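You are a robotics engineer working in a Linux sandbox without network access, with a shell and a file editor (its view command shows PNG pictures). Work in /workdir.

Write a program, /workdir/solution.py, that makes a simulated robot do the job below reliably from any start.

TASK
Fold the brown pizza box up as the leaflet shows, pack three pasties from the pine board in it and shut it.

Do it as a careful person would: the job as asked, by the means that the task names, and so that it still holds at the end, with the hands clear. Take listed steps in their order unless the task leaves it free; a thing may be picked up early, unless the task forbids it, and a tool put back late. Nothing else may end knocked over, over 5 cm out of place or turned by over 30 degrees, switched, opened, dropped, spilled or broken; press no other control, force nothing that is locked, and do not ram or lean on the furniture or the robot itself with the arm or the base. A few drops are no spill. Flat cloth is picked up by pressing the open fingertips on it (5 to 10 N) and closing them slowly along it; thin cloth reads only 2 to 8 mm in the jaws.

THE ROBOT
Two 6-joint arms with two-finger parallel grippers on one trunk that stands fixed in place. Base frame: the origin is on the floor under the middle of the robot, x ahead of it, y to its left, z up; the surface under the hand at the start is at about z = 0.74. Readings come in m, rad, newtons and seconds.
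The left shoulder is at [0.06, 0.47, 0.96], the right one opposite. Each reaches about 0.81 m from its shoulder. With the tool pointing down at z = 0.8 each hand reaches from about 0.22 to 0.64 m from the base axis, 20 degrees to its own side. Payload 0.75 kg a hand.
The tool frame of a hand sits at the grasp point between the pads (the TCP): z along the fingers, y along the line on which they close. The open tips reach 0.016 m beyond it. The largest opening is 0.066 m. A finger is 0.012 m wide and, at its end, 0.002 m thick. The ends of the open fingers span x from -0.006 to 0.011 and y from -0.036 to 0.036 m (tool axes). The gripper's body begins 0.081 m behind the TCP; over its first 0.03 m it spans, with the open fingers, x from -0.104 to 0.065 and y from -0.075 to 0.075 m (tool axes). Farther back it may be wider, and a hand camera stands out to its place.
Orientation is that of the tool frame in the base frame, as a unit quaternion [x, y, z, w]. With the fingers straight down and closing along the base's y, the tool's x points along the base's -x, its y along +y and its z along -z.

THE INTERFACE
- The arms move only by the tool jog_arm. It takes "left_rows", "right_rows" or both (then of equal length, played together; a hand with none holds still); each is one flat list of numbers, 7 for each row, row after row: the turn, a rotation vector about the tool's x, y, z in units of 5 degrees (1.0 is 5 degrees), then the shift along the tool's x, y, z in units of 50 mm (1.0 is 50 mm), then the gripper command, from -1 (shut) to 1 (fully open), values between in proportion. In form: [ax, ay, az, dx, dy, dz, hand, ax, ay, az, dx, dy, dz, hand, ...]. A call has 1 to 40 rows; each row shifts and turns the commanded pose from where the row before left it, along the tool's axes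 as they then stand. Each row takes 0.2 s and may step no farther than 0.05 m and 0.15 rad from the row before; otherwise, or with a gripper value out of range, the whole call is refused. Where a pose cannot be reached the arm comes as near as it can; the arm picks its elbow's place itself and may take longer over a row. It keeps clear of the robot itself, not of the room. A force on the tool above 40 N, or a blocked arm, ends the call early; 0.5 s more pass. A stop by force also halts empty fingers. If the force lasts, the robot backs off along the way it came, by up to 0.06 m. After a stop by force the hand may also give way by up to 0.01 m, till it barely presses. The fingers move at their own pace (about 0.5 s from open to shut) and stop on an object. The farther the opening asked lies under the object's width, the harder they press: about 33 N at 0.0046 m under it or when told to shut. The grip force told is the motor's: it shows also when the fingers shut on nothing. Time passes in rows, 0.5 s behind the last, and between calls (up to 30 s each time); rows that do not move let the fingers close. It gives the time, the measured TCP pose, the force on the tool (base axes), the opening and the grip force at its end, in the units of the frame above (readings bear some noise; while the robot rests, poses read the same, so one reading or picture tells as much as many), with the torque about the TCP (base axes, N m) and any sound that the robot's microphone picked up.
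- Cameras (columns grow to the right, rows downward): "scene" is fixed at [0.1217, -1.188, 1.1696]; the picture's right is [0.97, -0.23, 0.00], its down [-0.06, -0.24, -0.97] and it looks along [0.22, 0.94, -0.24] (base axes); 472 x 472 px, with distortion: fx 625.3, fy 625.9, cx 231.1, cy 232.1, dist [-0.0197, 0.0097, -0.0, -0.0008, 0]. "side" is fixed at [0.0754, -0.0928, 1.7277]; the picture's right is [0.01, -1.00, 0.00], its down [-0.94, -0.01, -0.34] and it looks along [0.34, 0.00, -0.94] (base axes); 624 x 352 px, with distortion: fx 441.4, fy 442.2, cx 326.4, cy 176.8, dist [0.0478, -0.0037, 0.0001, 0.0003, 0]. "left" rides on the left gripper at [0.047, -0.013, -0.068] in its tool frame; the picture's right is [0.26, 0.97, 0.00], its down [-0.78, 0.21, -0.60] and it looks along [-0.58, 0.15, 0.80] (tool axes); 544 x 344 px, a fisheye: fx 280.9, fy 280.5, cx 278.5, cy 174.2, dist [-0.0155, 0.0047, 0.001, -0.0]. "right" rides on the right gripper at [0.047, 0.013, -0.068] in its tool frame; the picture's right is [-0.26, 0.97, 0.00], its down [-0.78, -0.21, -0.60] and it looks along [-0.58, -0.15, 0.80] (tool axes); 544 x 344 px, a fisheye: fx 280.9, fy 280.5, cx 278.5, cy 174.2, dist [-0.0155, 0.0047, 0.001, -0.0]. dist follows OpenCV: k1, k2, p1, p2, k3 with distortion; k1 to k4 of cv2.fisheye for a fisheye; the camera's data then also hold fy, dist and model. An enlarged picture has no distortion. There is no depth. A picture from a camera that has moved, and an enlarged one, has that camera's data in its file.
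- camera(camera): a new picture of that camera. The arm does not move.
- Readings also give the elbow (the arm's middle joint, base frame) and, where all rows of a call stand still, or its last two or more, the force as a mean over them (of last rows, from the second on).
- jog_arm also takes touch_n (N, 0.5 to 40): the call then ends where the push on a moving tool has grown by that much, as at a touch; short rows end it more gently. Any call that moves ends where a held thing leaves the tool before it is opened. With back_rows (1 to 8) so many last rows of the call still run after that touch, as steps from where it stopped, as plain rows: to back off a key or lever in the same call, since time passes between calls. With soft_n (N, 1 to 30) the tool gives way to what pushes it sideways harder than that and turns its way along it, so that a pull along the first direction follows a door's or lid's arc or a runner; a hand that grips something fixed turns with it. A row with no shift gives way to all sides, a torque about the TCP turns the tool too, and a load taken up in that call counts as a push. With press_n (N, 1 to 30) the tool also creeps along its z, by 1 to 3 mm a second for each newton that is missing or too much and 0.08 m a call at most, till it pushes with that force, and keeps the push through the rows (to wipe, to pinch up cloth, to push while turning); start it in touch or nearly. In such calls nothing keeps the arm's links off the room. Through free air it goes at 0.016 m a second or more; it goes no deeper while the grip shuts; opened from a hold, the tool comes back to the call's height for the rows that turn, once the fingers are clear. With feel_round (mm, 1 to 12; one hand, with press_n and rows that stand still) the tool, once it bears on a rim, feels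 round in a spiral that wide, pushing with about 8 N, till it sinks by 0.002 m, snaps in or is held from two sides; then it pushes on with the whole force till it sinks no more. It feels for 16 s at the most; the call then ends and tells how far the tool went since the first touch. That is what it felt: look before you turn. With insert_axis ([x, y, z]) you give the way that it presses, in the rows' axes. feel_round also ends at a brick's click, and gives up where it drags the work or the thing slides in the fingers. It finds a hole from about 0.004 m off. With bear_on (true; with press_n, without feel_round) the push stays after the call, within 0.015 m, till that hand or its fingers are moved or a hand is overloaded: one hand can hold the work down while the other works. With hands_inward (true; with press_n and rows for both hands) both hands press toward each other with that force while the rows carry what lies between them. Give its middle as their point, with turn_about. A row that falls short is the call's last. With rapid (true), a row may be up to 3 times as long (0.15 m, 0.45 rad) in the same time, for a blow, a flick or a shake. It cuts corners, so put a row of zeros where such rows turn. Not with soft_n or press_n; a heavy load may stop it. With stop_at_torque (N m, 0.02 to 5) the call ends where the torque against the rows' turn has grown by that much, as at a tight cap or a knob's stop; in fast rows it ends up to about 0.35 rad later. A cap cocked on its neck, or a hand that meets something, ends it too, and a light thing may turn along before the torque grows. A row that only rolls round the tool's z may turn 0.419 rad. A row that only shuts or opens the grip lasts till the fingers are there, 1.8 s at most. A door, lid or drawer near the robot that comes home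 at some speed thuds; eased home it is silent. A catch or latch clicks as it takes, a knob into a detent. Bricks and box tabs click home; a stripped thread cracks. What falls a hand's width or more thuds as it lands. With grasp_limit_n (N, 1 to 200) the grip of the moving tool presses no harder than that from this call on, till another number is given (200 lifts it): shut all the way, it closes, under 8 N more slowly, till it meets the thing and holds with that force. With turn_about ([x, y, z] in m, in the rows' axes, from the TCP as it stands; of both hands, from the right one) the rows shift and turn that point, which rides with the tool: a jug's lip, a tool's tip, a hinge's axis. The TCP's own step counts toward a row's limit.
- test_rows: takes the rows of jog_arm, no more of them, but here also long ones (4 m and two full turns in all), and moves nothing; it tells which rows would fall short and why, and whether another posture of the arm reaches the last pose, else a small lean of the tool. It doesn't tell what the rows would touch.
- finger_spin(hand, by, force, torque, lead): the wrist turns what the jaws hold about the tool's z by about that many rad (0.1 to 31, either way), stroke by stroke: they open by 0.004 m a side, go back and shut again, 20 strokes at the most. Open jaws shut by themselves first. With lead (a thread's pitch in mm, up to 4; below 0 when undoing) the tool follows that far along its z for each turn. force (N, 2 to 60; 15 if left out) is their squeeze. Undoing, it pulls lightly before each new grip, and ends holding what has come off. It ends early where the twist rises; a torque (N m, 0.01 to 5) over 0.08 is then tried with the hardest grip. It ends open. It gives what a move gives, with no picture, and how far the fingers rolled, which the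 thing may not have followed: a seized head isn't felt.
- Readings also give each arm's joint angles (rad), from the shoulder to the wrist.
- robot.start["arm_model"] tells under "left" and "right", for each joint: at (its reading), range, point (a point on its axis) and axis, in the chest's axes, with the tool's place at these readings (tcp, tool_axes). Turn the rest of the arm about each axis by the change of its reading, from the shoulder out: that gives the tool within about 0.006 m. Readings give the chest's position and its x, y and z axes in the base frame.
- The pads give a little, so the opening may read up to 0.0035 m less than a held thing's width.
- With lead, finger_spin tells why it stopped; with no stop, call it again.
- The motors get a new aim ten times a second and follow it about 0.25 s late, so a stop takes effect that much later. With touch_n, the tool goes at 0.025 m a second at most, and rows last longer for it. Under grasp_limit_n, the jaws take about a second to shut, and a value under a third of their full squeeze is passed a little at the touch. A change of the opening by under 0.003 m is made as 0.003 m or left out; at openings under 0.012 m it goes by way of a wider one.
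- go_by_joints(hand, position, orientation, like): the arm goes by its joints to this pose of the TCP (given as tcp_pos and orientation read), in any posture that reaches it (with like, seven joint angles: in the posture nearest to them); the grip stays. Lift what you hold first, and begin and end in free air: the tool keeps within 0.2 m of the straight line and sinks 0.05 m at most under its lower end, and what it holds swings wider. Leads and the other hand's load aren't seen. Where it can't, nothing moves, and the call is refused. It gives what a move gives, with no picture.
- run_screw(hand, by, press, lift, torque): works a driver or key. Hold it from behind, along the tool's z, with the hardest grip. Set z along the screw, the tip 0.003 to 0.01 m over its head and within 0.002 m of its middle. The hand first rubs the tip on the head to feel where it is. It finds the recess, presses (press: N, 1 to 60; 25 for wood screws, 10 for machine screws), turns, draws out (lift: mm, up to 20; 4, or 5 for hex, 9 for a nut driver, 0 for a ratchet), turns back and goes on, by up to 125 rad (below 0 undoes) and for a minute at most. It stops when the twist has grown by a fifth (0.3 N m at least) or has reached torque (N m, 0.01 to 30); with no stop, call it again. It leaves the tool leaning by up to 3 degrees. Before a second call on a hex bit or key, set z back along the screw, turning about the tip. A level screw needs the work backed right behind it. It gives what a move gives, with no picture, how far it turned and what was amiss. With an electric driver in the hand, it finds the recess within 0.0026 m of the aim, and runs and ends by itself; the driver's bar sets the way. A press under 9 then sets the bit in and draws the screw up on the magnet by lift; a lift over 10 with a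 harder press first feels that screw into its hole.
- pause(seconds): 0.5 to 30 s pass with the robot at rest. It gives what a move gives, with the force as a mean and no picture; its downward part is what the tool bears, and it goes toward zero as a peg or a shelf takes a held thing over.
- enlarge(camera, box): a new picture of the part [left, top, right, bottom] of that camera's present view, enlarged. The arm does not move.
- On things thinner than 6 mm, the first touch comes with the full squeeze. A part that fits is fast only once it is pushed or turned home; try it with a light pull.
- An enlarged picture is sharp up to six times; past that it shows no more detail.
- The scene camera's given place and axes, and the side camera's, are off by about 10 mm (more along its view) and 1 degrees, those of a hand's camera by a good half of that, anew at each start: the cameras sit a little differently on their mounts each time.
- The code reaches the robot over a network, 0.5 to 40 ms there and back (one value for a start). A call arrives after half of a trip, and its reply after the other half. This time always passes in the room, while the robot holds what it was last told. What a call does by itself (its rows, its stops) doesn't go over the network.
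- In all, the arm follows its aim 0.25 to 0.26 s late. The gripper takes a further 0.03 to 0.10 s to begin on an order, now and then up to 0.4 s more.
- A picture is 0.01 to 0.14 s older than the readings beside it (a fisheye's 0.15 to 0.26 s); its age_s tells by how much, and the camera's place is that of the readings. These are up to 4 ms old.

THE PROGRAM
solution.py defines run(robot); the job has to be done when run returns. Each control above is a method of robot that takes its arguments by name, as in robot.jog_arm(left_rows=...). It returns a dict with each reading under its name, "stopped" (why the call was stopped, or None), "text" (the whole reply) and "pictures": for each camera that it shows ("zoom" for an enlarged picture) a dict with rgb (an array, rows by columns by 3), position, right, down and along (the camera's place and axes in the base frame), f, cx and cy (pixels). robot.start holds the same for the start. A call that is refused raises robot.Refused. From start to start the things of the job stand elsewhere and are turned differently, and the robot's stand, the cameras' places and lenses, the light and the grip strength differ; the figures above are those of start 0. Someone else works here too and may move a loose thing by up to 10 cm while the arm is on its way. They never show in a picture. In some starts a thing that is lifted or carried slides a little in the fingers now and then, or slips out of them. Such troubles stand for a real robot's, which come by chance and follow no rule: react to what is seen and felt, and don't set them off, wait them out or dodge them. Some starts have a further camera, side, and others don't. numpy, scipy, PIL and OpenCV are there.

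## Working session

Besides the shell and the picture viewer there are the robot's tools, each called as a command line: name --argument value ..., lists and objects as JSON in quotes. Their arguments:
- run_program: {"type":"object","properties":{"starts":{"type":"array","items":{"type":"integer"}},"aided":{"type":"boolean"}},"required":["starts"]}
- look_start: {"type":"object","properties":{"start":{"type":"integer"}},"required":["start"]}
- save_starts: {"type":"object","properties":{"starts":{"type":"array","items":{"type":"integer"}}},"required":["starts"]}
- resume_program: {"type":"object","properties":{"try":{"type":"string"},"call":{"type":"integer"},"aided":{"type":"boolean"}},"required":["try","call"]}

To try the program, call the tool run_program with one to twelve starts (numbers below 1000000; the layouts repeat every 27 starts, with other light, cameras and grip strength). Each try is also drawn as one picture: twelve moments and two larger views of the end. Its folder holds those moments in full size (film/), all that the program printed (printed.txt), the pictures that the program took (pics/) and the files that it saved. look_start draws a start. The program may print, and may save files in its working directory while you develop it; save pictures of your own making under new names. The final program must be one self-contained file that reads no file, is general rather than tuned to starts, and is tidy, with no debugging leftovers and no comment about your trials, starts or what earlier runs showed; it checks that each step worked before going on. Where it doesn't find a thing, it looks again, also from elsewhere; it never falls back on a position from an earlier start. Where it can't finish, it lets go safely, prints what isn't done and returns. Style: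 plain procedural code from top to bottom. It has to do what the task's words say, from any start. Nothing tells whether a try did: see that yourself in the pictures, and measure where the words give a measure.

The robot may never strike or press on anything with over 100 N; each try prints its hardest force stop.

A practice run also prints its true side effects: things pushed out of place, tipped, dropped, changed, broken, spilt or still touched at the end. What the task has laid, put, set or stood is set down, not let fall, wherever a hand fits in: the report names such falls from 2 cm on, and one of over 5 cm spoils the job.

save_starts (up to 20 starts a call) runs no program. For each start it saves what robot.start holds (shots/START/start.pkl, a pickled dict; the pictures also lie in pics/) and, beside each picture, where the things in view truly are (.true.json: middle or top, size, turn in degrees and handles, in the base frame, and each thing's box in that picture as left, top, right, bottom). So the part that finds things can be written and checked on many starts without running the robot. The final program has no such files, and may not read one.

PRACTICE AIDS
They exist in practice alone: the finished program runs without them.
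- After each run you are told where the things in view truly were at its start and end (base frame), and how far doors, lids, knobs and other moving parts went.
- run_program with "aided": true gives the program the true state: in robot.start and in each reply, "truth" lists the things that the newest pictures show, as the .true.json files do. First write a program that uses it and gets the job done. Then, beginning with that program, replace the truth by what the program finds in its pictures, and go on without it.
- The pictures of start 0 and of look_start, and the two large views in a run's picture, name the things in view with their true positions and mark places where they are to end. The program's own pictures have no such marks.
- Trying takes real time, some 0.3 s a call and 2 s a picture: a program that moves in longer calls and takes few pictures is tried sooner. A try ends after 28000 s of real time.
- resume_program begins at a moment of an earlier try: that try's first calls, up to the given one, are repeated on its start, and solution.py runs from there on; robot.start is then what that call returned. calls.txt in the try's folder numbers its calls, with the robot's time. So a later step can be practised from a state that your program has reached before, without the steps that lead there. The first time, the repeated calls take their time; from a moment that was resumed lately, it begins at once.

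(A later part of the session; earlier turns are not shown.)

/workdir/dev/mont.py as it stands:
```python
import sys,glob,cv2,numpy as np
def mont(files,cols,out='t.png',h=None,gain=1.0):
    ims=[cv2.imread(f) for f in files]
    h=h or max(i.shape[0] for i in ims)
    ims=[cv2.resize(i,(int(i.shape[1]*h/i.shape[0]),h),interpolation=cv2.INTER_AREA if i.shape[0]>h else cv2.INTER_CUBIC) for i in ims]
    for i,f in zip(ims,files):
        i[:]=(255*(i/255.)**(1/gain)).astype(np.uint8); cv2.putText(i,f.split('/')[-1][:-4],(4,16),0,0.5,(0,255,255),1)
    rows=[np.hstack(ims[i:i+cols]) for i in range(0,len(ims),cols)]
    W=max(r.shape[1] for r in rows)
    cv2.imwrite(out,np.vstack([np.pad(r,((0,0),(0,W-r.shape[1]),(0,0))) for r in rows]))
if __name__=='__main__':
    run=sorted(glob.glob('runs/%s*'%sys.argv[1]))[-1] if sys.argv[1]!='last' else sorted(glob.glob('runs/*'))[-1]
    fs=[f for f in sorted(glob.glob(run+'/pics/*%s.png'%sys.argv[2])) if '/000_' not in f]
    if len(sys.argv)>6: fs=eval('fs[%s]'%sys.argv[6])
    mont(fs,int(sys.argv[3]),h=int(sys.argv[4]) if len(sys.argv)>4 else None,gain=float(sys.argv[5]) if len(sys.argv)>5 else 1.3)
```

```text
truly, at the end (base frame, m): brown pizza box middle [0.378, -0.057, 0.741], turned 1.0 degrees; pasty middle [0.378, -0.002, 0.755], turned 178.0 degrees; brown pizza box inside top [0.378, -0.055, 0.743], turned 1.0 degrees; pasty middle [0.344, -0.085, 0.755], turned -90.0 degrees; pasty middle [0.41, -0.082, 0.755], turned -90.0 degrees; brown pizza box wall top middle [0.379, -0.15, 0.79], turned to 89.4 degrees (shut 90.0, open 0.0); brown pizza box lid flap middle [0.379, -0.142, 0.771], turned to 87.2 degrees (shut 90.0, open 0.0); brown pizza box front wall middle [0.38, -0.154, 0.766], turned to 89.4 degrees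 (shut 90.0, open 0.0); brown pizza box inner wall middle [0.379, -0.147, 0.766], turned to 89.8 degrees (shut 90.0, open 0.0); brown pizza box left front ear middle [0.317, -0.151, 0.766], turned to 89.6 degrees (shut 90.0, open 0.0); brown pizza box right front ear middle [0.442, -0.149, 0.766], turned to 89.6 degrees (shut 90.0, open 0.0); brown pizza box lid middle [0.378, -0.05, 0.79], turned to 92.4 degrees (shut 90.0, open 0.0); brown pizza box left lid wing middle [0.293, -0.054, 0.771], turned to 94.8 degrees (shut 90.0, open 0.0); brown pizza box left side middle [0.287, -0.058, 0.766], turned to 89.4 degrees (shut 90.0, open 0.0); brown pizza box right lid wing middle [0.464, -0.052, 0.771], turned to 95.0 degrees (shut 90.0, open 0.0); pine board middle [0.417, -0.326, 0.746], turned -94.0 degrees
truly, parts that move: brown pizza box left side turns from 90 (shut) to 0 (open) degrees: 0 at the start, 0 to 146.6 on the way, 89.4 at the end; brown pizza box left back ear turns from 90 (shut) to 0 (open) degrees: 0 at the start, -27.9 to 168.7 on the way, 89.4 at the end; brown pizza box back wall turns from 90 (shut) to 0 (open) degrees: -0 at the start, -0.2 to 90.5 on the way, 87.4 at the end; brown pizza box left front ear turns from 90 (shut) to 0 (open) degrees: -0 at the start, -27.9 to 152.1 on the way, 89.6 at the end; brown pizza box left lid wing turns from 90 (shut) to 0 (open) degrees: 0 at the start, 0 to 172 on the way, 94.8 at the end; brown pizza box front wall turns from 90 (shut) to 0 (open) degrees: -0 at the start, -0 to 90.5 on the way, 89.4 at the end; brown pizza box lid turns from 90 (shut) to 0 (open) degrees: 0 at the start, -2 to 92.4 on the way, 92.4 at the end; brown pizza box wall top turns from 90 (shut) to 0 (open) degrees: -0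 at the start, -0 to 98.3 on the way, 89.4 at the end
The box is folded, packed and shut.

start 25: the program ran to its end; ended at 655 s after 332 calls; force stops 0; side effects: none; picture: runs/073_start25/film.png
truly, at the start (base frame, m): brown pizza box middle [0.436, 0.016, 0.741], turned 23.0 degrees; pasty middle [0.473, -0.354, 0.764], turned -105.0 degrees; brown pizza box inside top [0.435, 0.018, 0.743], turned 23.0 degrees; pasty middle [0.322, -0.303, 0.764], turned -102.0 degrees; pasty middle [0.398, -0.328, 0.764], turned -113.0 degrees; pine board middle [0.398, -0.328, 0.746], turned -108.0 degrees; brown pizza box left back ear middle [0.282, 0.081, 0.741], turned to 0.0 degrees (shut 90.0, open 0.0); brown pizza box left side middle [0.33, -0.03, 0.741], turned to 0.0 degrees (shut 90.0, open 0.0); brown pizza box back wall middle [0.388, 0.127, 0.741], turned to -0.0 degrees (shut 90.0, open 0.0); brown pizza box left front ear middle [0.379, -0.142, 0.741], turned to -0.0 degrees (shut 90.0, open 0.0); brown pizza box left lid wing middle [0.244, 0.194, 0.741], turned to 0.0 degrees (shut 90.0, open 0.0); brown pizza box lid middle [0.342, 0.233, 0.741], turned to 0.0 degrees (shut 90.0, open 0.0); brown pizza box front wall middle [0.484, -0.095, 0.741], turned to -0.0 degrees (shut 90.0, open 0.0); brown pizza box right back ear middle [0.494, 0.172, 0.741], turned to 0.0 degrees (shut 90.0, open 0.0); brown pizza box right side middle [0.542, 0.062, 0.741], turned to 0.0 degrees (shut 90.0, open 0.0); brown pizza box inner wall middle [0.505, -0.145, 0.741], turned to 0.0 degrees (shut 90.0, open 0.0)
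truly, at the end (base frame, m): brown pizza box middle [0.373, -0.054, 0.741], turned -1.0 degrees; pasty middle [0.373, 0.003, 0.755], turned 178.0 degrees; brown pizza box inside top [0.373, -0.052, 0.743], turned -1.0 degrees; pasty middle [0.337, -0.078, 0.755], turned -91.0 degrees; pasty middle [0.404, -0.082, 0.755], turned -91.0 degrees; brown pizza box wall top middle [0.371, -0.147, 0.79], turned to 90.2 degrees (shut 90.0, open 0.0); brown pizza box front wall middle [0.37, -0.151, 0.766], turned to 89.4 degrees (shut 90.0, open 0.0); brown pizza box lid flap middle [0.371, -0.139, 0.768], turned to 86.6 degrees (shut 90.0, open 0.0); brown pizza box inner wall middle [0.371, -0.143, 0.766], turned to 88.9 degrees (shut 90.0, open 0.0); brown pizza box left front ear middle [0.308, -0.146, 0.766], turned to 89.6 degrees (shut 90.0, open 0.0); brown pizza box right front ear middle [0.433, -0.149, 0.766], turned to 89.6 degrees (shut 90.0, open 0.0); brown pizza box lid middle [0.373, -0.047, 0.789], turned to 93.0 degrees (shut 90.0, open 0.0); brown pizza box left lid wing middle [0.288, -0.048, 0.77], turned to 95.4 degrees (shut 90.0, open 0.0); brown pizza box left side middle [0.281, -0.051, 0.766], turned to 89.3 degrees (shut 90.0, open 0.0); brown pizza box right lid wing middle [0.458, -0.052, 0.77], turned to 95.5 degrees (shut 90.0, open 0.0); brown pizza box right side middle [0.465, -0.056, 0.766], turned to 89.3 degrees (shut 90.0, open 0.0)
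truly, parts that move: brown pizza box left back ear turns from 90 (shut) to 0 (open) degrees: 0 at the start, -28.3 to 169.9 on the way, 89.4 at the end; brown pizza box left side turns from 90 (shut) to 0 (open) degrees: 0 at the start, 0 to 146.9 on the way, 89.3 at the end; brown pizza box back wall turns from 90 (shut) to 0 (open) degrees: -0 at the start, -0.4 to 90.5 on the way, 87.4 at the end; brown pizza box left front ear turns from 90 (shut) to 0 (open) degrees: -0 at the start, -27.9 to 154.1 on the way, 89.6 at the end; brown pizza box left lid wing turns from 90 (shut) to 0 (open) degrees: 0 at the start, -0.2 to 171.8 on the way, 95.4 at the end; brown pizza box lid turns from 90 (shut) to 0 (open) degrees: 0 at the start, -2.8 to 93 on the way, 93 at the end; brown pizza box front wall turns from 90 (shut) to 0 (open) degrees: -0 at the start, -0 to 90.5 on the way, 89.4 at the end; brown pizza box right back ear turns from 90 (shut) to 0 (open) degrees: 0 at the start, -14.6 to 170.1 on the way, 89.4 at the end
The box is folded, packed and shut.

start 26: the program ran to its end; ended at 635 s after 314 calls; force stops 0; side effects: none; picture: runs/073_start26/film.png
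truly, at the start (base frame, m): brown pizza box middle [0.348, 0.008, 0.741], turned -1.0 degrees; pasty middle [0.501, -0.338, 0.764], turned -100.0 degrees; brown pizza box inside top [0.348, 0.01, 0.743], turned -1.0 degrees; pasty middle [0.423, -0.321, 0.764], turned -108.0 degrees; pasty middle [0.345, -0.304, 0.764], turned -97.0 degrees; pine board middle [0.423, -0.321, 0.746], turned -103.0 degrees; brown pizza box right side middle [0.464, 0.006, 0.741], turned to 0.0 degrees (shut 90.0, open 0.0); brown pizza box back wall middle [0.351, 0.129, 0.741], turned to -0.0 degrees (shut 90.0, open 0.0); brown pizza box left side middle [0.233, 0.011, 0.741], turned to 0.0 degrees (shut 90.0, open 0.0); brown pizza box front wall middle [0.346, -0.112, 0.741], turned to -0.0 degrees (shut 90.0, open 0.0); brown pizza box wall top middle [0.345, -0.14, 0.741], turned to -0.0 degrees (shut 90.0, open 0.0); brown pizza box right back ear middle [0.466, 0.126, 0.741], turned to 0.0 degrees (shut 90.0, open 0.0); brown pizza box left back ear middle [0.235, 0.131, 0.741], turned to 0.0 degrees (shut 90.0, open 0.0); brown pizza box right front ear middle [0.461, -0.116, 0.741], turned to -0.0 degrees (shut 90.0, open 0.0); brown pizza box left front ear middle [0.23, -0.112, 0.741], turned to -0.0 degrees (shut 90.0, open 0.0); brown pizza box inner wall middle [0.345, -0.167, 0.741], turned to 0.0 degrees (shut 90.0, open 0.0)
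truly, at the end (base frame, m): brown pizza box middle [0.376, -0.056, 0.741], turned -1.0 degrees; pasty middle [0.374, 0.004, 0.755], turned 178.0 degrees; brown pizza box inside top [0.376, -0.055, 0.743], turned -1.0 degrees; pasty middle [0.343, -0.079, 0.755], turned -93.0 degrees; pasty middle [0.406, -0.084, 0.755], turned -91.0 degrees; brown pizza box wall top middle [0.375, -0.15, 0.79], turned to 89.6 degrees (shut 90.0, open 0.0); brown pizza box front wall middle [0.375, -0.153, 0.766], turned to 89.4 degrees (shut 90.0, open 0.0); brown pizza box lid flap middle [0.375, -0.142, 0.768], turned to 86.6 degrees (shut 90.0, open 0.0); brown pizza box inner wall middle [0.375, -0.146, 0.766], turned to 89.6 degrees (shut 90.0, open 0.0); brown pizza box left front ear middle [0.313, -0.149, 0.766], turned to 89.6 degrees (shut 90.0, open 0.0); brown pizza box right front ear middle [0.438, -0.15, 0.766], turned to 89.6 degrees (shut 90.0, open 0.0); brown pizza box lid middle [0.376, -0.049, 0.789], turned to 93.0 degrees (shut 90.0, open 0.0); brown pizza box left lid wing middle [0.291, -0.051, 0.77], turned to 95.3 degrees (shut 90.0, open 0.0); brown pizza box left side middle [0.285, -0.055, 0.766], turned to 89.3 degrees (shut 90.0, open 0.0); brown pizza box right lid wing middle [0.462, -0.053, 0.77], turned to 94.9 degrees (shut 90.0, open 0.0); brown pizza box right side middle [0.468, -0.057, 0.766], turned to 89.3 degrees (shut 90.0, open 0.0)
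truly, parts that move: brown pizza box right side turns from 90 (shut) to 0 (open) degrees: 0 at the start, 0 to 141.1 on the way, 89.3 at the end; brown pizza box back wall turns from 90 (shut) to 0 (open) degrees: -0 at the start, -0.6 to 90.5 on the way, 87.4 at the end; brown pizza box left side turns from 90 (shut) to 0 (open) degrees: 0 at the start, 0 to 146.1 on the way, 89.3 at the end; brown pizza box front wall turns from 90 (shut) to 0 (open) degrees: -0 at the start, -0 to 90.5 on the way, 89.4 at the end; brown pizza box wall top turns from 90 (shut) to 0 (open) degrees: -0 at the start, -0 to 97.3 on the way, 89.6 at the end; brown pizza box right back ear turns from 90 (shut) to 0 (open) degrees: 0 at the start, -13.6 to 166.3 on the way, 89.4 at the end; brown pizza box left back ear turns from 90 (shut) to 0 (open) degrees: 0 at the start, -27.7 to 168.1 on the way, 89.4 at the end; brown pizza box right front ear turns from 90 (shut) to 0 (open) degrees: -0 at the start, -13.6 to 160.5 on the way, 89.6 at the end
carry_pasty: stopped in row 8 (right hand): the held thing left the tool; the commanded pose is now the measured one
The box is folded, packed and shut.

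start 127: the program ran to its end; ended at 675 s after 342 calls; force stops 1, the hardest at 40 N; side effects: none; picture: runs/073_start127/film.png
truly, at the start (base frame, m): brown pizza box middle [0.432, 0.007, 0.741], turned -12.0 degrees; pasty middle [0.449, -0.332, 0.764], turned -86.0 degrees; brown pizza box inside top [0.432, 0.009, 0.743], turned -12.0 degrees; pasty middle [0.37, -0.345, 0.764], turned -75.0 degrees; pasty middle [0.528, -0.319, 0.764], turned -78.0 degrees; brown pizza box left side middle [0.319, 0.032, 0.741], turned to 0.0 degrees (shut 90.0, open 0.0); brown pizza box left front ear middle [0.293, -0.088, 0.741], turned to -0.0 degrees (shut 90.0, open 0.0); brown pizza box front wall middle [0.407, -0.111, 0.741], turned to -0.0 degrees (shut 90.0, open 0.0); brown pizza box left back ear middle [0.345, 0.149, 0.741], turned to 0.0 degrees (shut 90.0, open 0.0); brown pizza box wall top middle [0.401, -0.137, 0.741], turned to -0.0 degrees (shut 90.0, open 0.0); brown pizza box inner wall middle [0.395, -0.164, 0.741], turned to 0.0 degrees (shut 90.0, open 0.0); brown pizza box back wall middle [0.458, 0.125, 0.741], turned to -0.0 degrees (shut 90.0, open 0.0); pine board middle [0.449, -0.332, 0.746], turned -81.0 degrees; brown pizza box right side middle [0.545, -0.017, 0.741], turned to 0.0 degrees (shut 90.0, open 0.0); brown pizza box right front ear middle [0.519, -0.137, 0.741], turned to -0.0 degrees (shut 90.0, open 0.0); brown pizza box left lid wing middle [0.379, 0.264, 0.741], turned to 0.0 degrees (shut 90.0, open 0.0)
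truly, at the end (base frame, m): brown pizza box middle [0.372, -0.056, 0.741], turned -1.0 degrees; pasty middle [0.367, 0.003, 0.755], turned 179.0 degrees; brown pizza box inside top [0.372, -0.055, 0.743], turned -1.0 degrees; pasty middle [0.337, -0.083, 0.755], turned -92.0 degrees; pasty middle [0.402, -0.086, 0.755], turned -91.0 degrees; brown pizza box wall top middle [0.371, -0.15, 0.79], turned to 89.7 degrees (shut 90.0, open 0.0); brown pizza box front wall middle [0.371, -0.153, 0.766], turned to 89.4 degrees (shut 90.0, open 0.0); brown pizza box lid flap middle [0.371, -0.142, 0.768], turned to 86.5 degrees (shut 90.0, open 0.0); brown pizza box inner wall middle [0.371, -0.146, 0.766], turned to 89.5 degrees (shut 90.0, open 0.0); brown pizza box left front ear middle [0.309, -0.149, 0.766], turned to 89.6 degrees (shut 90.0, open 0.0); brown pizza box right front ear middle [0.434, -0.151, 0.766], turned to 89.6 degrees (shut 90.0, open 0.0); brown pizza box lid middle [0.373, -0.049, 0.788], turned to 93.2 degrees (shut 90.0, open 0.0); brown pizza box left lid wing middle [0.287, -0.051, 0.77], turned to 95.3 degrees (shut 90.0, open 0.0); brown pizza box left side middle [0.281, -0.055, 0.766], turned to 89.3 degrees (shut 90.0, open 0.0); brown pizza box right lid wing middle [0.458, -0.053, 0.77], turned to 95.4 degrees (shut 90.0, open 0.0); brown pizza box right side middle [0.464, -0.057, 0.766], turned to 89.3 degrees (shut 90.0, open 0.0)
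truly, parts that move: brown pizza box left side turns from 90 (shut) to 0 (open) degrees: 0 at the start, 0 to 146.7 on the way, 89.3 at the end; brown pizza box left front ear turns from 90 (shut) to 0 (open) degrees: -0 at the start, -27.9 to 157.2 on the way, 89.6 at the end; brown pizza box front wall turns from 90 (shut) to 0 (open) degrees: -0 at the start, -0 to 90.5 on the way, 89.4 at the end; brown pizza box left back ear turns from 90 (shut) to 0 (open) degrees: 0 at the start, -27.9 to 163.4 on the way, 89.4 at the end; brown pizza box wall top turns from 90 (shut) to 0 (open) degrees: -0 at the start, -0.2 to 97.1 on the way, 89.7 at the end; brown pizza box inner wall turns from 90 (shut) to 0 (open) degrees: 0 at the start, -0.1 to 109.7 on the way, 89.5 at the end; brown pizza box back wall turns from 90 (shut) to 0 (open) degrees: -0 at the start, -0.3 to 90.5 on the way, 87.4 at the end; brown pizza box right side turns from 90 (shut) to 0 (open) degrees: 0 at the start, 0 to 140.5 on the way, 89.3 at the end
prise_wall: stopped in row 5 (left hand): the force on the tool passed its limit at 40 N (the readings are from after the stop); the commanded pose is now the measured one
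The box is folded, packed and shut.

start 128: the program ran to its end; ended at 637 s after 318 calls; force stops 0; side effects: none; picture: runs/073_start128/film.png
truly, at the start (base frame, m): brown pizza box middle [0.4, 0.013, 0.741], turned -13.0 degrees; pasty middle [0.313, -0.337, 0.764], turned -82.0 degrees; brown pizza box inside top [0.4, 0.015, 0.743], turned -13.0 degrees; pasty middle [0.393, -0.335, 0.764], turned -93.0 degrees; pasty middle [0.473, -0.333, 0.764], turned -85.0 degrees; brown pizza box left side middle [0.287, 0.039, 0.741], turned to 0.0 degrees (shut 90.0, open 0.0); brown pizza box left front ear middle [0.26, -0.081, 0.741], turned to -0.0 degrees (shut 90.0, open 0.0); brown pizza box front wall middle [0.373, -0.105, 0.741], turned to -0.0 degrees (shut 90.0, open 0.0); brown pizza box wall top middle [0.367, -0.131, 0.741], turned to -0.0 degrees (shut 90.0, open 0.0); brown pizza box inner wall middle [0.361, -0.158, 0.741], turned to 0.0 degrees (shut 90.0, open 0.0); brown pizza box left back ear middle [0.314, 0.156, 0.741], turned to 0.0 degrees (shut 90.0, open 0.0); pine board middle [0.393, -0.335, 0.746], turned -88.0 degrees; brown pizza box back wall middle [0.426, 0.131, 0.741], turned to -0.0 degrees (shut 90.0, open 0.0); brown pizza box right side middle [0.513, -0.012, 0.741], turned to 0.0 degrees (shut 90.0, open 0.0); brown pizza box right front ear middle [0.485, -0.132, 0.741], turned to -0.0 degrees (shut 90.0, open 0.0); brown pizza box right back ear middle [0.539, 0.105, 0.741], turned to 0.0 degrees (shut 90.0, open 0.0)
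truly, at the end (base frame, m): brown pizza box middle [0.372, -0.05, 0.741], turned 0.0 degrees; pasty middle [0.37, 0.008, 0.755], turned -180.0 degrees; brown pizza box inside top [0.372, -0.048, 0.743], turned 0.0 degrees; pasty middle [0.336, -0.077, 0.755], turned -90.0 degrees; pasty middle [0.404, -0.078, 0.755], turned -91.0 degrees; brown pizza box wall top middle [0.372, -0.144, 0.79], turned to 90.0 degrees (shut 90.0, open 0.0); brown pizza box lid flap middle [0.372, -0.135, 0.771], turned to 87.2 degrees (shut 90.0, open 0.0); brown pizza box front wall middle [0.372, -0.147, 0.766], turned to 89.4 degrees (shut 90.0, open 0.0); brown pizza box inner wall middle [0.372, -0.14, 0.766], turned to 89.1 degrees (shut 90.0, open 0.0); brown pizza box left front ear middle [0.309, -0.143, 0.766], turned to 89.6 degrees (shut 90.0, open 0.0); brown pizza box right front ear middle [0.434, -0.144, 0.766], turned to 89.6 degrees (shut 90.0, open 0.0); brown pizza box lid middle [0.372, -0.043, 0.79], turned to 92.4 degrees (shut 90.0, open 0.0); brown pizza box left lid wing middle [0.286, -0.046, 0.771], turned to 94.1 degrees (shut 90.0, open 0.0); brown pizza box left side middle [0.28, -0.05, 0.766], turned to 89.2 degrees (shut 90.0, open 0.0); brown pizza box right lid wing middle [0.457, -0.046, 0.771], turned to 95.1 degrees (shut 90.0, open 0.0); brown pizza box right side middle [0.464, -0.05, 0.766], turned to 89.3 degrees (shut 90.0, open 0.0)
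truly, parts that move: brown pizza box left side turns from 90 (shut) to 0 (open) degrees: 0 at the start, 0 to 147 on the way, 89.2 at the end; brown pizza box left front ear turns from 90 (shut) to 0 (open) degrees: -0 at the start, -28.7 to 153.5 on the way, 89.6 at the end; brown pizza box front wall turns from 90 (shut) to 0 (open) degrees: -0 at the start, -0 to 90.5 on the way, 89.4 at the end; brown pizza box wall top turns from 90 (shut) to 0 (open) degrees: -0 at the start, -0.2 to 97.2 on the way, 90 at the end; brown pizza box inner wall turns from 90 (shut) to 0 (open) degrees: 0 at the start, -0.1 to 114 on the way, 89.1 at the end; brown pizza box left back ear turns from 90 (shut) to 0 (open) degrees: 0 at the start, -29.2 to 170.4 on the way, 89.4 at the end; brown pizza box back wall turns from 90 (shut) to 0 (open) degrees: -0 at the start, -0.3 to 90.5 on the way, 87.4 at the end; brown pizza box right side turns from 90 (shut) to 0 (open) degrees: 0 at the start, 0 to 140.2 on the way, 89.3 at the end
The box is folded, packed and shut.

start 129: the program ran to its end; ended at 699 s after 352 calls; force stops 0; side effects: none; picture: runs/073_start129/film.png
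truly, at the start (base frame, m): brown pizza box middle [0.42, 0.001, 0.741], turned 2.0 degrees; pasty middle [0.396, -0.36, 0.764], turned -114.0 degrees; brown pizza box inside top [0.42, 0.002, 0.743], turned 2.0 degrees; pasty middle [0.321, -0.333, 0.764], turned -103.0 degrees; pasty middle [0.472, -0.386, 0.764], turned -106.0 degrees; brown pizza box left side middle [0.304, -0.003, 0.741], turned to 0.0 degrees (shut 90.0, open 0.0); brown pizza box left front ear middle [0.308, -0.125, 0.741], turned to -0.0 degrees (shut 90.0, open 0.0); brown pizza box left back ear middle [0.301, 0.118, 0.741], turned to 0.0 degrees (shut 90.0, open 0.0); pine board middle [0.396, -0.36, 0.746], turned -109.0 degrees; brown pizza box front wall middle [0.423, -0.12, 0.741], turned to -0.0 degrees (shut 90.0, open 0.0); brown pizza box wall top middle [0.424, -0.147, 0.741], turned to -0.0 degrees (shut 90.0, open 0.0); brown pizza box back wall middle [0.416, 0.121, 0.741], turned to -0.0 degrees (shut 90.0, open 0.0); brown pizza box inner wall middle [0.425, -0.174, 0.741], turned to 0.0 degrees (shut 90.0, open 0.0); brown pizza box right side middle [0.535, 0.004, 0.741], turned to 0.0 degrees (shut 90.0, open 0.0); brown pizza box left lid wing middle [0.307, 0.237, 0.741], turned to 0.0 degrees (shut 90.0, open 0.0); brown pizza box right front ear middle [0.539, -0.118, 0.741], turned to -0.0 degrees (shut 90.0, open 0.0)
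truly, at the end (base frame, m): brown pizza box middle [0.374, -0.052, 0.741], turned -1.0 degrees; pasty middle [0.379, 0.003, 0.755], turned 178.0 degrees; brown pizza box inside top [0.374, -0.051, 0.743], turned -1.0 degrees; pasty middle [0.338, -0.075, 0.755], turned -91.0 degrees; pasty middle [0.405, -0.078, 0.755], turned -91.0 degrees; brown pizza box wall top middle [0.372, -0.146, 0.79], turned to 89.6 degrees (shut 90.0, open 0.0); brown pizza box lid flap middle [0.372, -0.137, 0.77], turned to 87.1 degrees (shut 90.0, open 0.0); brown pizza box front wall middle [0.371, -0.149, 0.766], turned to 89.4 degrees (shut 90.0, open 0.0); brown pizza box inner wall middle [0.372, -0.142, 0.766], turned to 89.5 degrees (shut 90.0, open 0.0); brown pizza box left front ear middle [0.309, -0.144, 0.766], turned to 89.6 degrees (shut 90.0, open 0.0); brown pizza box right front ear middle [0.434, -0.147, 0.766], turned to 89.6 degrees (shut 90.0, open 0.0); brown pizza box lid middle [0.374, -0.045, 0.79], turned to 92.5 degrees (shut 90.0, open 0.0); brown pizza box left lid wing middle [0.288, -0.047, 0.771], turned to 95.4 degrees (shut 90.0, open 0.0); brown pizza box left side middle [0.282, -0.05, 0.766], turned to 89.2 degrees (shut 90.0, open 0.0); brown pizza box right lid wing middle [0.459, -0.05, 0.771], turned to 95.5 degrees (shut 90.0, open 0.0); brown pizza box right side middle [0.465, -0.054, 0.766], turned to 89.2 degrees (shut 90.0, open 0.0)
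truly, parts that move: brown pizza box left side turns from 90 (shut) to 0 (open) degrees: 0 at the start, 0 to 146.2 on the way, 89.2 at the end; brown pizza box left front ear turns from 90 (shut) to 0 (open) degrees: -0 at the start, -27.6 to 154.4 on the way, 89.6 at the end; brown pizza box left back ear turns from 90 (shut) to 0 (open) degrees: 0 at the start, -27.9 to 168 on the way, 89.4 at the end; brown pizza box front wall turns from 90 (shut) to 0 (open) degrees: -0 at the start, -0 to 90.5 on the way, 89.4 at the end; brown pizza box wall top turns from 90 (shut) to 0 (open) degrees: -0 at the start, -0 to 96.7 on the way, 89.6 at the end; brown pizza box back wall turns from 90 (shut) to 0 (open) degrees: -0 at the start, -0.1 to 90.5 on the way, 87.4 at the end; brown pizza box inner wall turns from 90 (shut) to 0 (open) degrees: 0 at the start, 0 to 113 on the way, 89.5 at the end; brown pizza box right side turns from 90 (shut) to 0 (open) degrees: 0 at the start, 0 to 141.4 on the way, 89.2 at the end
carry_pasty: the pasty slipped out
The box is folded, packed and shut.

start 130: the program ran to its end; ended at 622 s after 311 calls; force stops 0; side effects: none; picture: runs/073_start130/film.png
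truly, at the start (base frame, m): brown pizza box middle [0.422, 0.022, 0.741], turned 34.0 degrees; pasty middle [0.496, -0.321, 0.764], turned -70.0 degrees; brown pizza box inside top [0.421, 0.024, 0.743], turned 34.0 degrees; pasty middle [0.344, -0.369, 0.764], turned -67.0 degrees; pasty middle [0.42, -0.345, 0.764], turned -78.0 degrees; pine board middle [0.42, -0.345, 0.746], turned -73.0 degrees; brown pizza box left back ear middle [0.259, 0.059, 0.741], turned to 0.0 degrees (shut 90.0, open 0.0); brown pizza box left side middle [0.326, -0.042, 0.741], turned to 0.0 degrees (shut 90.0, open 0.0); brown pizza box back wall middle [0.355, 0.123, 0.741], turned to -0.0 degrees (shut 90.0, open 0.0); brown pizza box left lid wing middle [0.201, 0.163, 0.741], turned to 0.0 degrees (shut 90.0, open 0.0); brown pizza box left front ear middle [0.394, -0.143, 0.741], turned to -0.0 degrees (shut 90.0, open 0.0); brown pizza box lid middle [0.291, 0.219, 0.741], turned to 0.0 degrees (shut 90.0, open 0.0); brown pizza box front wall middle [0.489, -0.078, 0.741], turned to -0.0 degrees (shut 90.0, open 0.0); brown pizza box right back ear middle [0.451, 0.187, 0.741], turned to 0.0 degrees (shut 90.0, open 0.0); brown pizza box right side middle [0.518, 0.087, 0.741], turned to 0.0 degrees (shut 90.0, open 0.0); brown pizza box wall top middle [0.504, -0.101, 0.741], turned to -0.0 degrees (shut 90.0, open 0.0)
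truly, at the end (base frame, m): brown pizza box middle [0.372, -0.057, 0.741], turned -1.0 degrees; pasty middle [0.372, -0.001, 0.755], turned 179.0 degrees; brown pizza box inside top [0.372, -0.056, 0.743], turned -1.0 degrees; pasty middle [0.335, -0.084, 0.755], turned -90.0 degrees; pasty middle [0.402, -0.085, 0.755], turned -91.0 degrees; brown pizza box wall top middle [0.369, -0.151, 0.79], turned to 90.1 degrees (shut 90.0, open 0.0); brown pizza box front wall middle [0.369, -0.154, 0.766], turned to 89.4 degrees (shut 90.0, open 0.0); brown pizza box lid flap middle [0.37, -0.142, 0.768], turned to 86.6 degrees (shut 90.0, open 0.0); brown pizza box inner wall middle [0.37, -0.147, 0.766], turned to 89.1 degrees (shut 90.0, open 0.0); brown pizza box left front ear middle [0.307, -0.149, 0.766], turned to 89.6 degrees (shut 90.0, open 0.0); brown pizza box right front ear middle [0.432, -0.152, 0.766], turned to 89.6 degrees (shut 90.0, open 0.0); brown pizza box lid middle [0.372, -0.05, 0.789], turned to 93.0 degrees (shut 90.0, open 0.0); brown pizza box left lid wing middle [0.286, -0.051, 0.77], turned to 94.9 degrees (shut 90.0, open 0.0); brown pizza box left side middle [0.28, -0.055, 0.766], turned to 89.3 degrees (shut 90.0, open 0.0); brown pizza box right lid wing middle [0.457, -0.055, 0.77], turned to 95.2 degrees (shut 90.0, open 0.0); brown pizza box right side middle [0.463, -0.059, 0.766], turned to 89.3 degrees (shut 90.0, open 0.0)
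truly, parts that move: brown pizza box left back ear turns from 90 (shut) to 0 (open) degrees: 0 at the start, -27.9 to 167.8 on the way, 89.4 at the end; brown pizza box left side turns from 90 (shut) to 0 (open) degrees: 0 at the start, 0 to 146.8 on the way, 89.3 at the end; brown pizza box back wall turns from 90 (shut) to 0 (open) degrees: -0 at the start, -0.2 to 90.5 on the way, 87.4 at the end; brown pizza box left lid wing turns from 90 (shut) to 0 (open) degrees: 0 at the start, 0 to 172 on the way, 94.9 at the end; brown pizza box left front ear turns from 90 (shut) to 0 (open) degrees: -0 at the start, -27.9 to 157.7 on the way, 89.6 at the end; brown pizza box lid turns from 90 (shut) to 0 (open) degrees: 0 at the start, -2.8 to 93 on the way, 93 at the end; brown pizza box front wall turns from 90 (shut) to 0 (open) degrees: -0 at the start, -0 to 90.5 on the way, 89.4 at the end; brown pizza box right back ear turns from 90 (shut) to 0 (open) degrees: 0 at the start, -15.9 to 169.9 on the way, 89.4 at the end
The box is folded, packed and shut.
```

```bash
cd /workdir; ls runs/073_start23/pics | grep png | tail -34 | tr '\n' ' '; sed -n '225,345p' runs/073_start23/calls.txt | tr '\n' ';' | cut -c1-3500
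```

```text
261_left.png 262_right.png 270_left.png 271_right.png 279_left.png 280_right.png 288_left.png 289_right.png 297_left.png 298_right.png 300_right.png 302_right.png 304_right.png 323_left.png 324_right.png 326_right.png 328_right.png 330_right.png 346_left.png 347_right.png 349_right.png 351_right.png 353_right.png 367_left.png 368_right.png 370_right.png 372_right.png 374_right.png 389_left.png 390_right.png 392_right.png 398_right.png 406_right.png 410_right.png 225 476.6 s jog_arm;226 479.9 s jog_arm;227 481.7 s jog_arm;228 485.3 s jog_arm;229 485.3 s camera;230 485.4 s camera;231 489.7 s jog_arm;232 491.7 s jog_arm;233 498.7 s jog_arm;234 502.0 s jog_arm;235 503.8 s jog_arm;236 507.4 s jog_arm;237 507.4 s camera;238 507.5 s camera;239 511.6 s jog_arm;240 513.4 s jog_arm;241 515.5 s jog_arm;242 522.3 s jog_arm;243 526.7 s jog_arm;244 528.2 s jog_arm;245 531.8 s jog_arm;246 531.9 s camera;247 531.9 s camera;248 534.3 s jog_arm;249 537.7 s jog_arm;250 538.7 s jog_arm;251 541.7 s jog_arm;252 544.6 s jog_arm;253 546.6 s jog_arm;254 546.6 s camera;255 546.7 s camera;256 548.4 s jog_arm;257 548.5 s camera;258 551.1 s jog_arm;259 551.1 s camera;260 553.3 s jog_arm;261 553.4 s camera;262 556.2 s jog_arm;263 557.3 s jog_arm;264 558.5 s jog_arm;265 559.6 s jog_arm;266 560.8 s jog_arm;267 561.9 s jog_arm;268 566.7 s jog_arm;269 568.4 s jog_arm;270 574.2 s jog_arm;271 576.6 s jog_arm;272 577.7 s jog_arm;273 578.9 s jog_arm;274 580.0 s jog_arm;275 581.2 s jog_arm;276 582.7 s jog_arm;277 584.5 s jog_arm;278 588.1 s jog_arm;279 588.1 s camera;280 588.2 s camera;281 589.9 s jog_arm;282 590.0 s camera;283 592.6 s jog_arm;284 592.6 s camera;285 594.6 s jog_arm;286 594.7 s camera;287 597.5 s jog_arm;288 598.7 s jog_arm;289 599.8 s jog_arm;290 603.8 s jog_arm;291 605.3 s jog_arm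;292 608.5 s jog_arm;293 610.9 s jog_arm;294 612.0 s jog_arm;295 613.2 s jog_arm;296 614.3 s jog_arm;297 615.5 s jog_arm;298 617.0 s jog_arm;299 618.8 s jog_arm;300 620.7 s jog_arm;301 620.8 s camera;302 620.8 s camera;303 622.5 s jog_arm;304 622.6 s camera;305 625.2 s jog_arm;306 625.2 s camera;307 627.4 s jog_arm;308 627.5 s camera;309 630.3 s jog_arm;310 631.5 s jog_arm;311 632.6 s jog_arm;312 633.8 s jog_arm;313 634.6 s jog_arm;314 635.7 s jog_arm;315 637.1 s jog_arm;316 638.2 s jog_arm;317 639.4 s jog_arm;318 640.8 s jog_arm;319 641.9 s jog_arm;320 644.9 s jog_arm;321 644.9 s camera;322 645.0 s camera;323 646.7 s jog_arm;324 646.8 s camera;325 649.4 s jog_arm;326 649.4 s camera;327 651.4 s jog_arm;328 651.4 s camera;329 654.3 s jog_arm;330 655.5 s jog_arm;331 656.6 s jog_arm;332 660.4 s jog_arm;333 662.5 s jog_arm;334 665.6 s jog_arm;335 668.0 s jog_arm;336 669.1 s jog_arm;337 670.3 s jog_arm;338 671.4 s jog_arm;339 673.0 s jog_arm;340 674.7 s jog_arm;341 676.7 s jog_arm;342 676.7 s camera;343 676.8 s camera;344 678.5 s jog_arm;345 678.5 s camera;
```

```bash
cd /workdir; python - <<'E'
import sys; sys.path.insert(0,'dev')
from mont import mont
d='runs/073_start23/pics/'
mont([d+f'{n}_right.png' for n in (302,304,328,330,351,353,368,372,374)],3,h=300,gain=1.3)
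E
```

```text
(no output)
```

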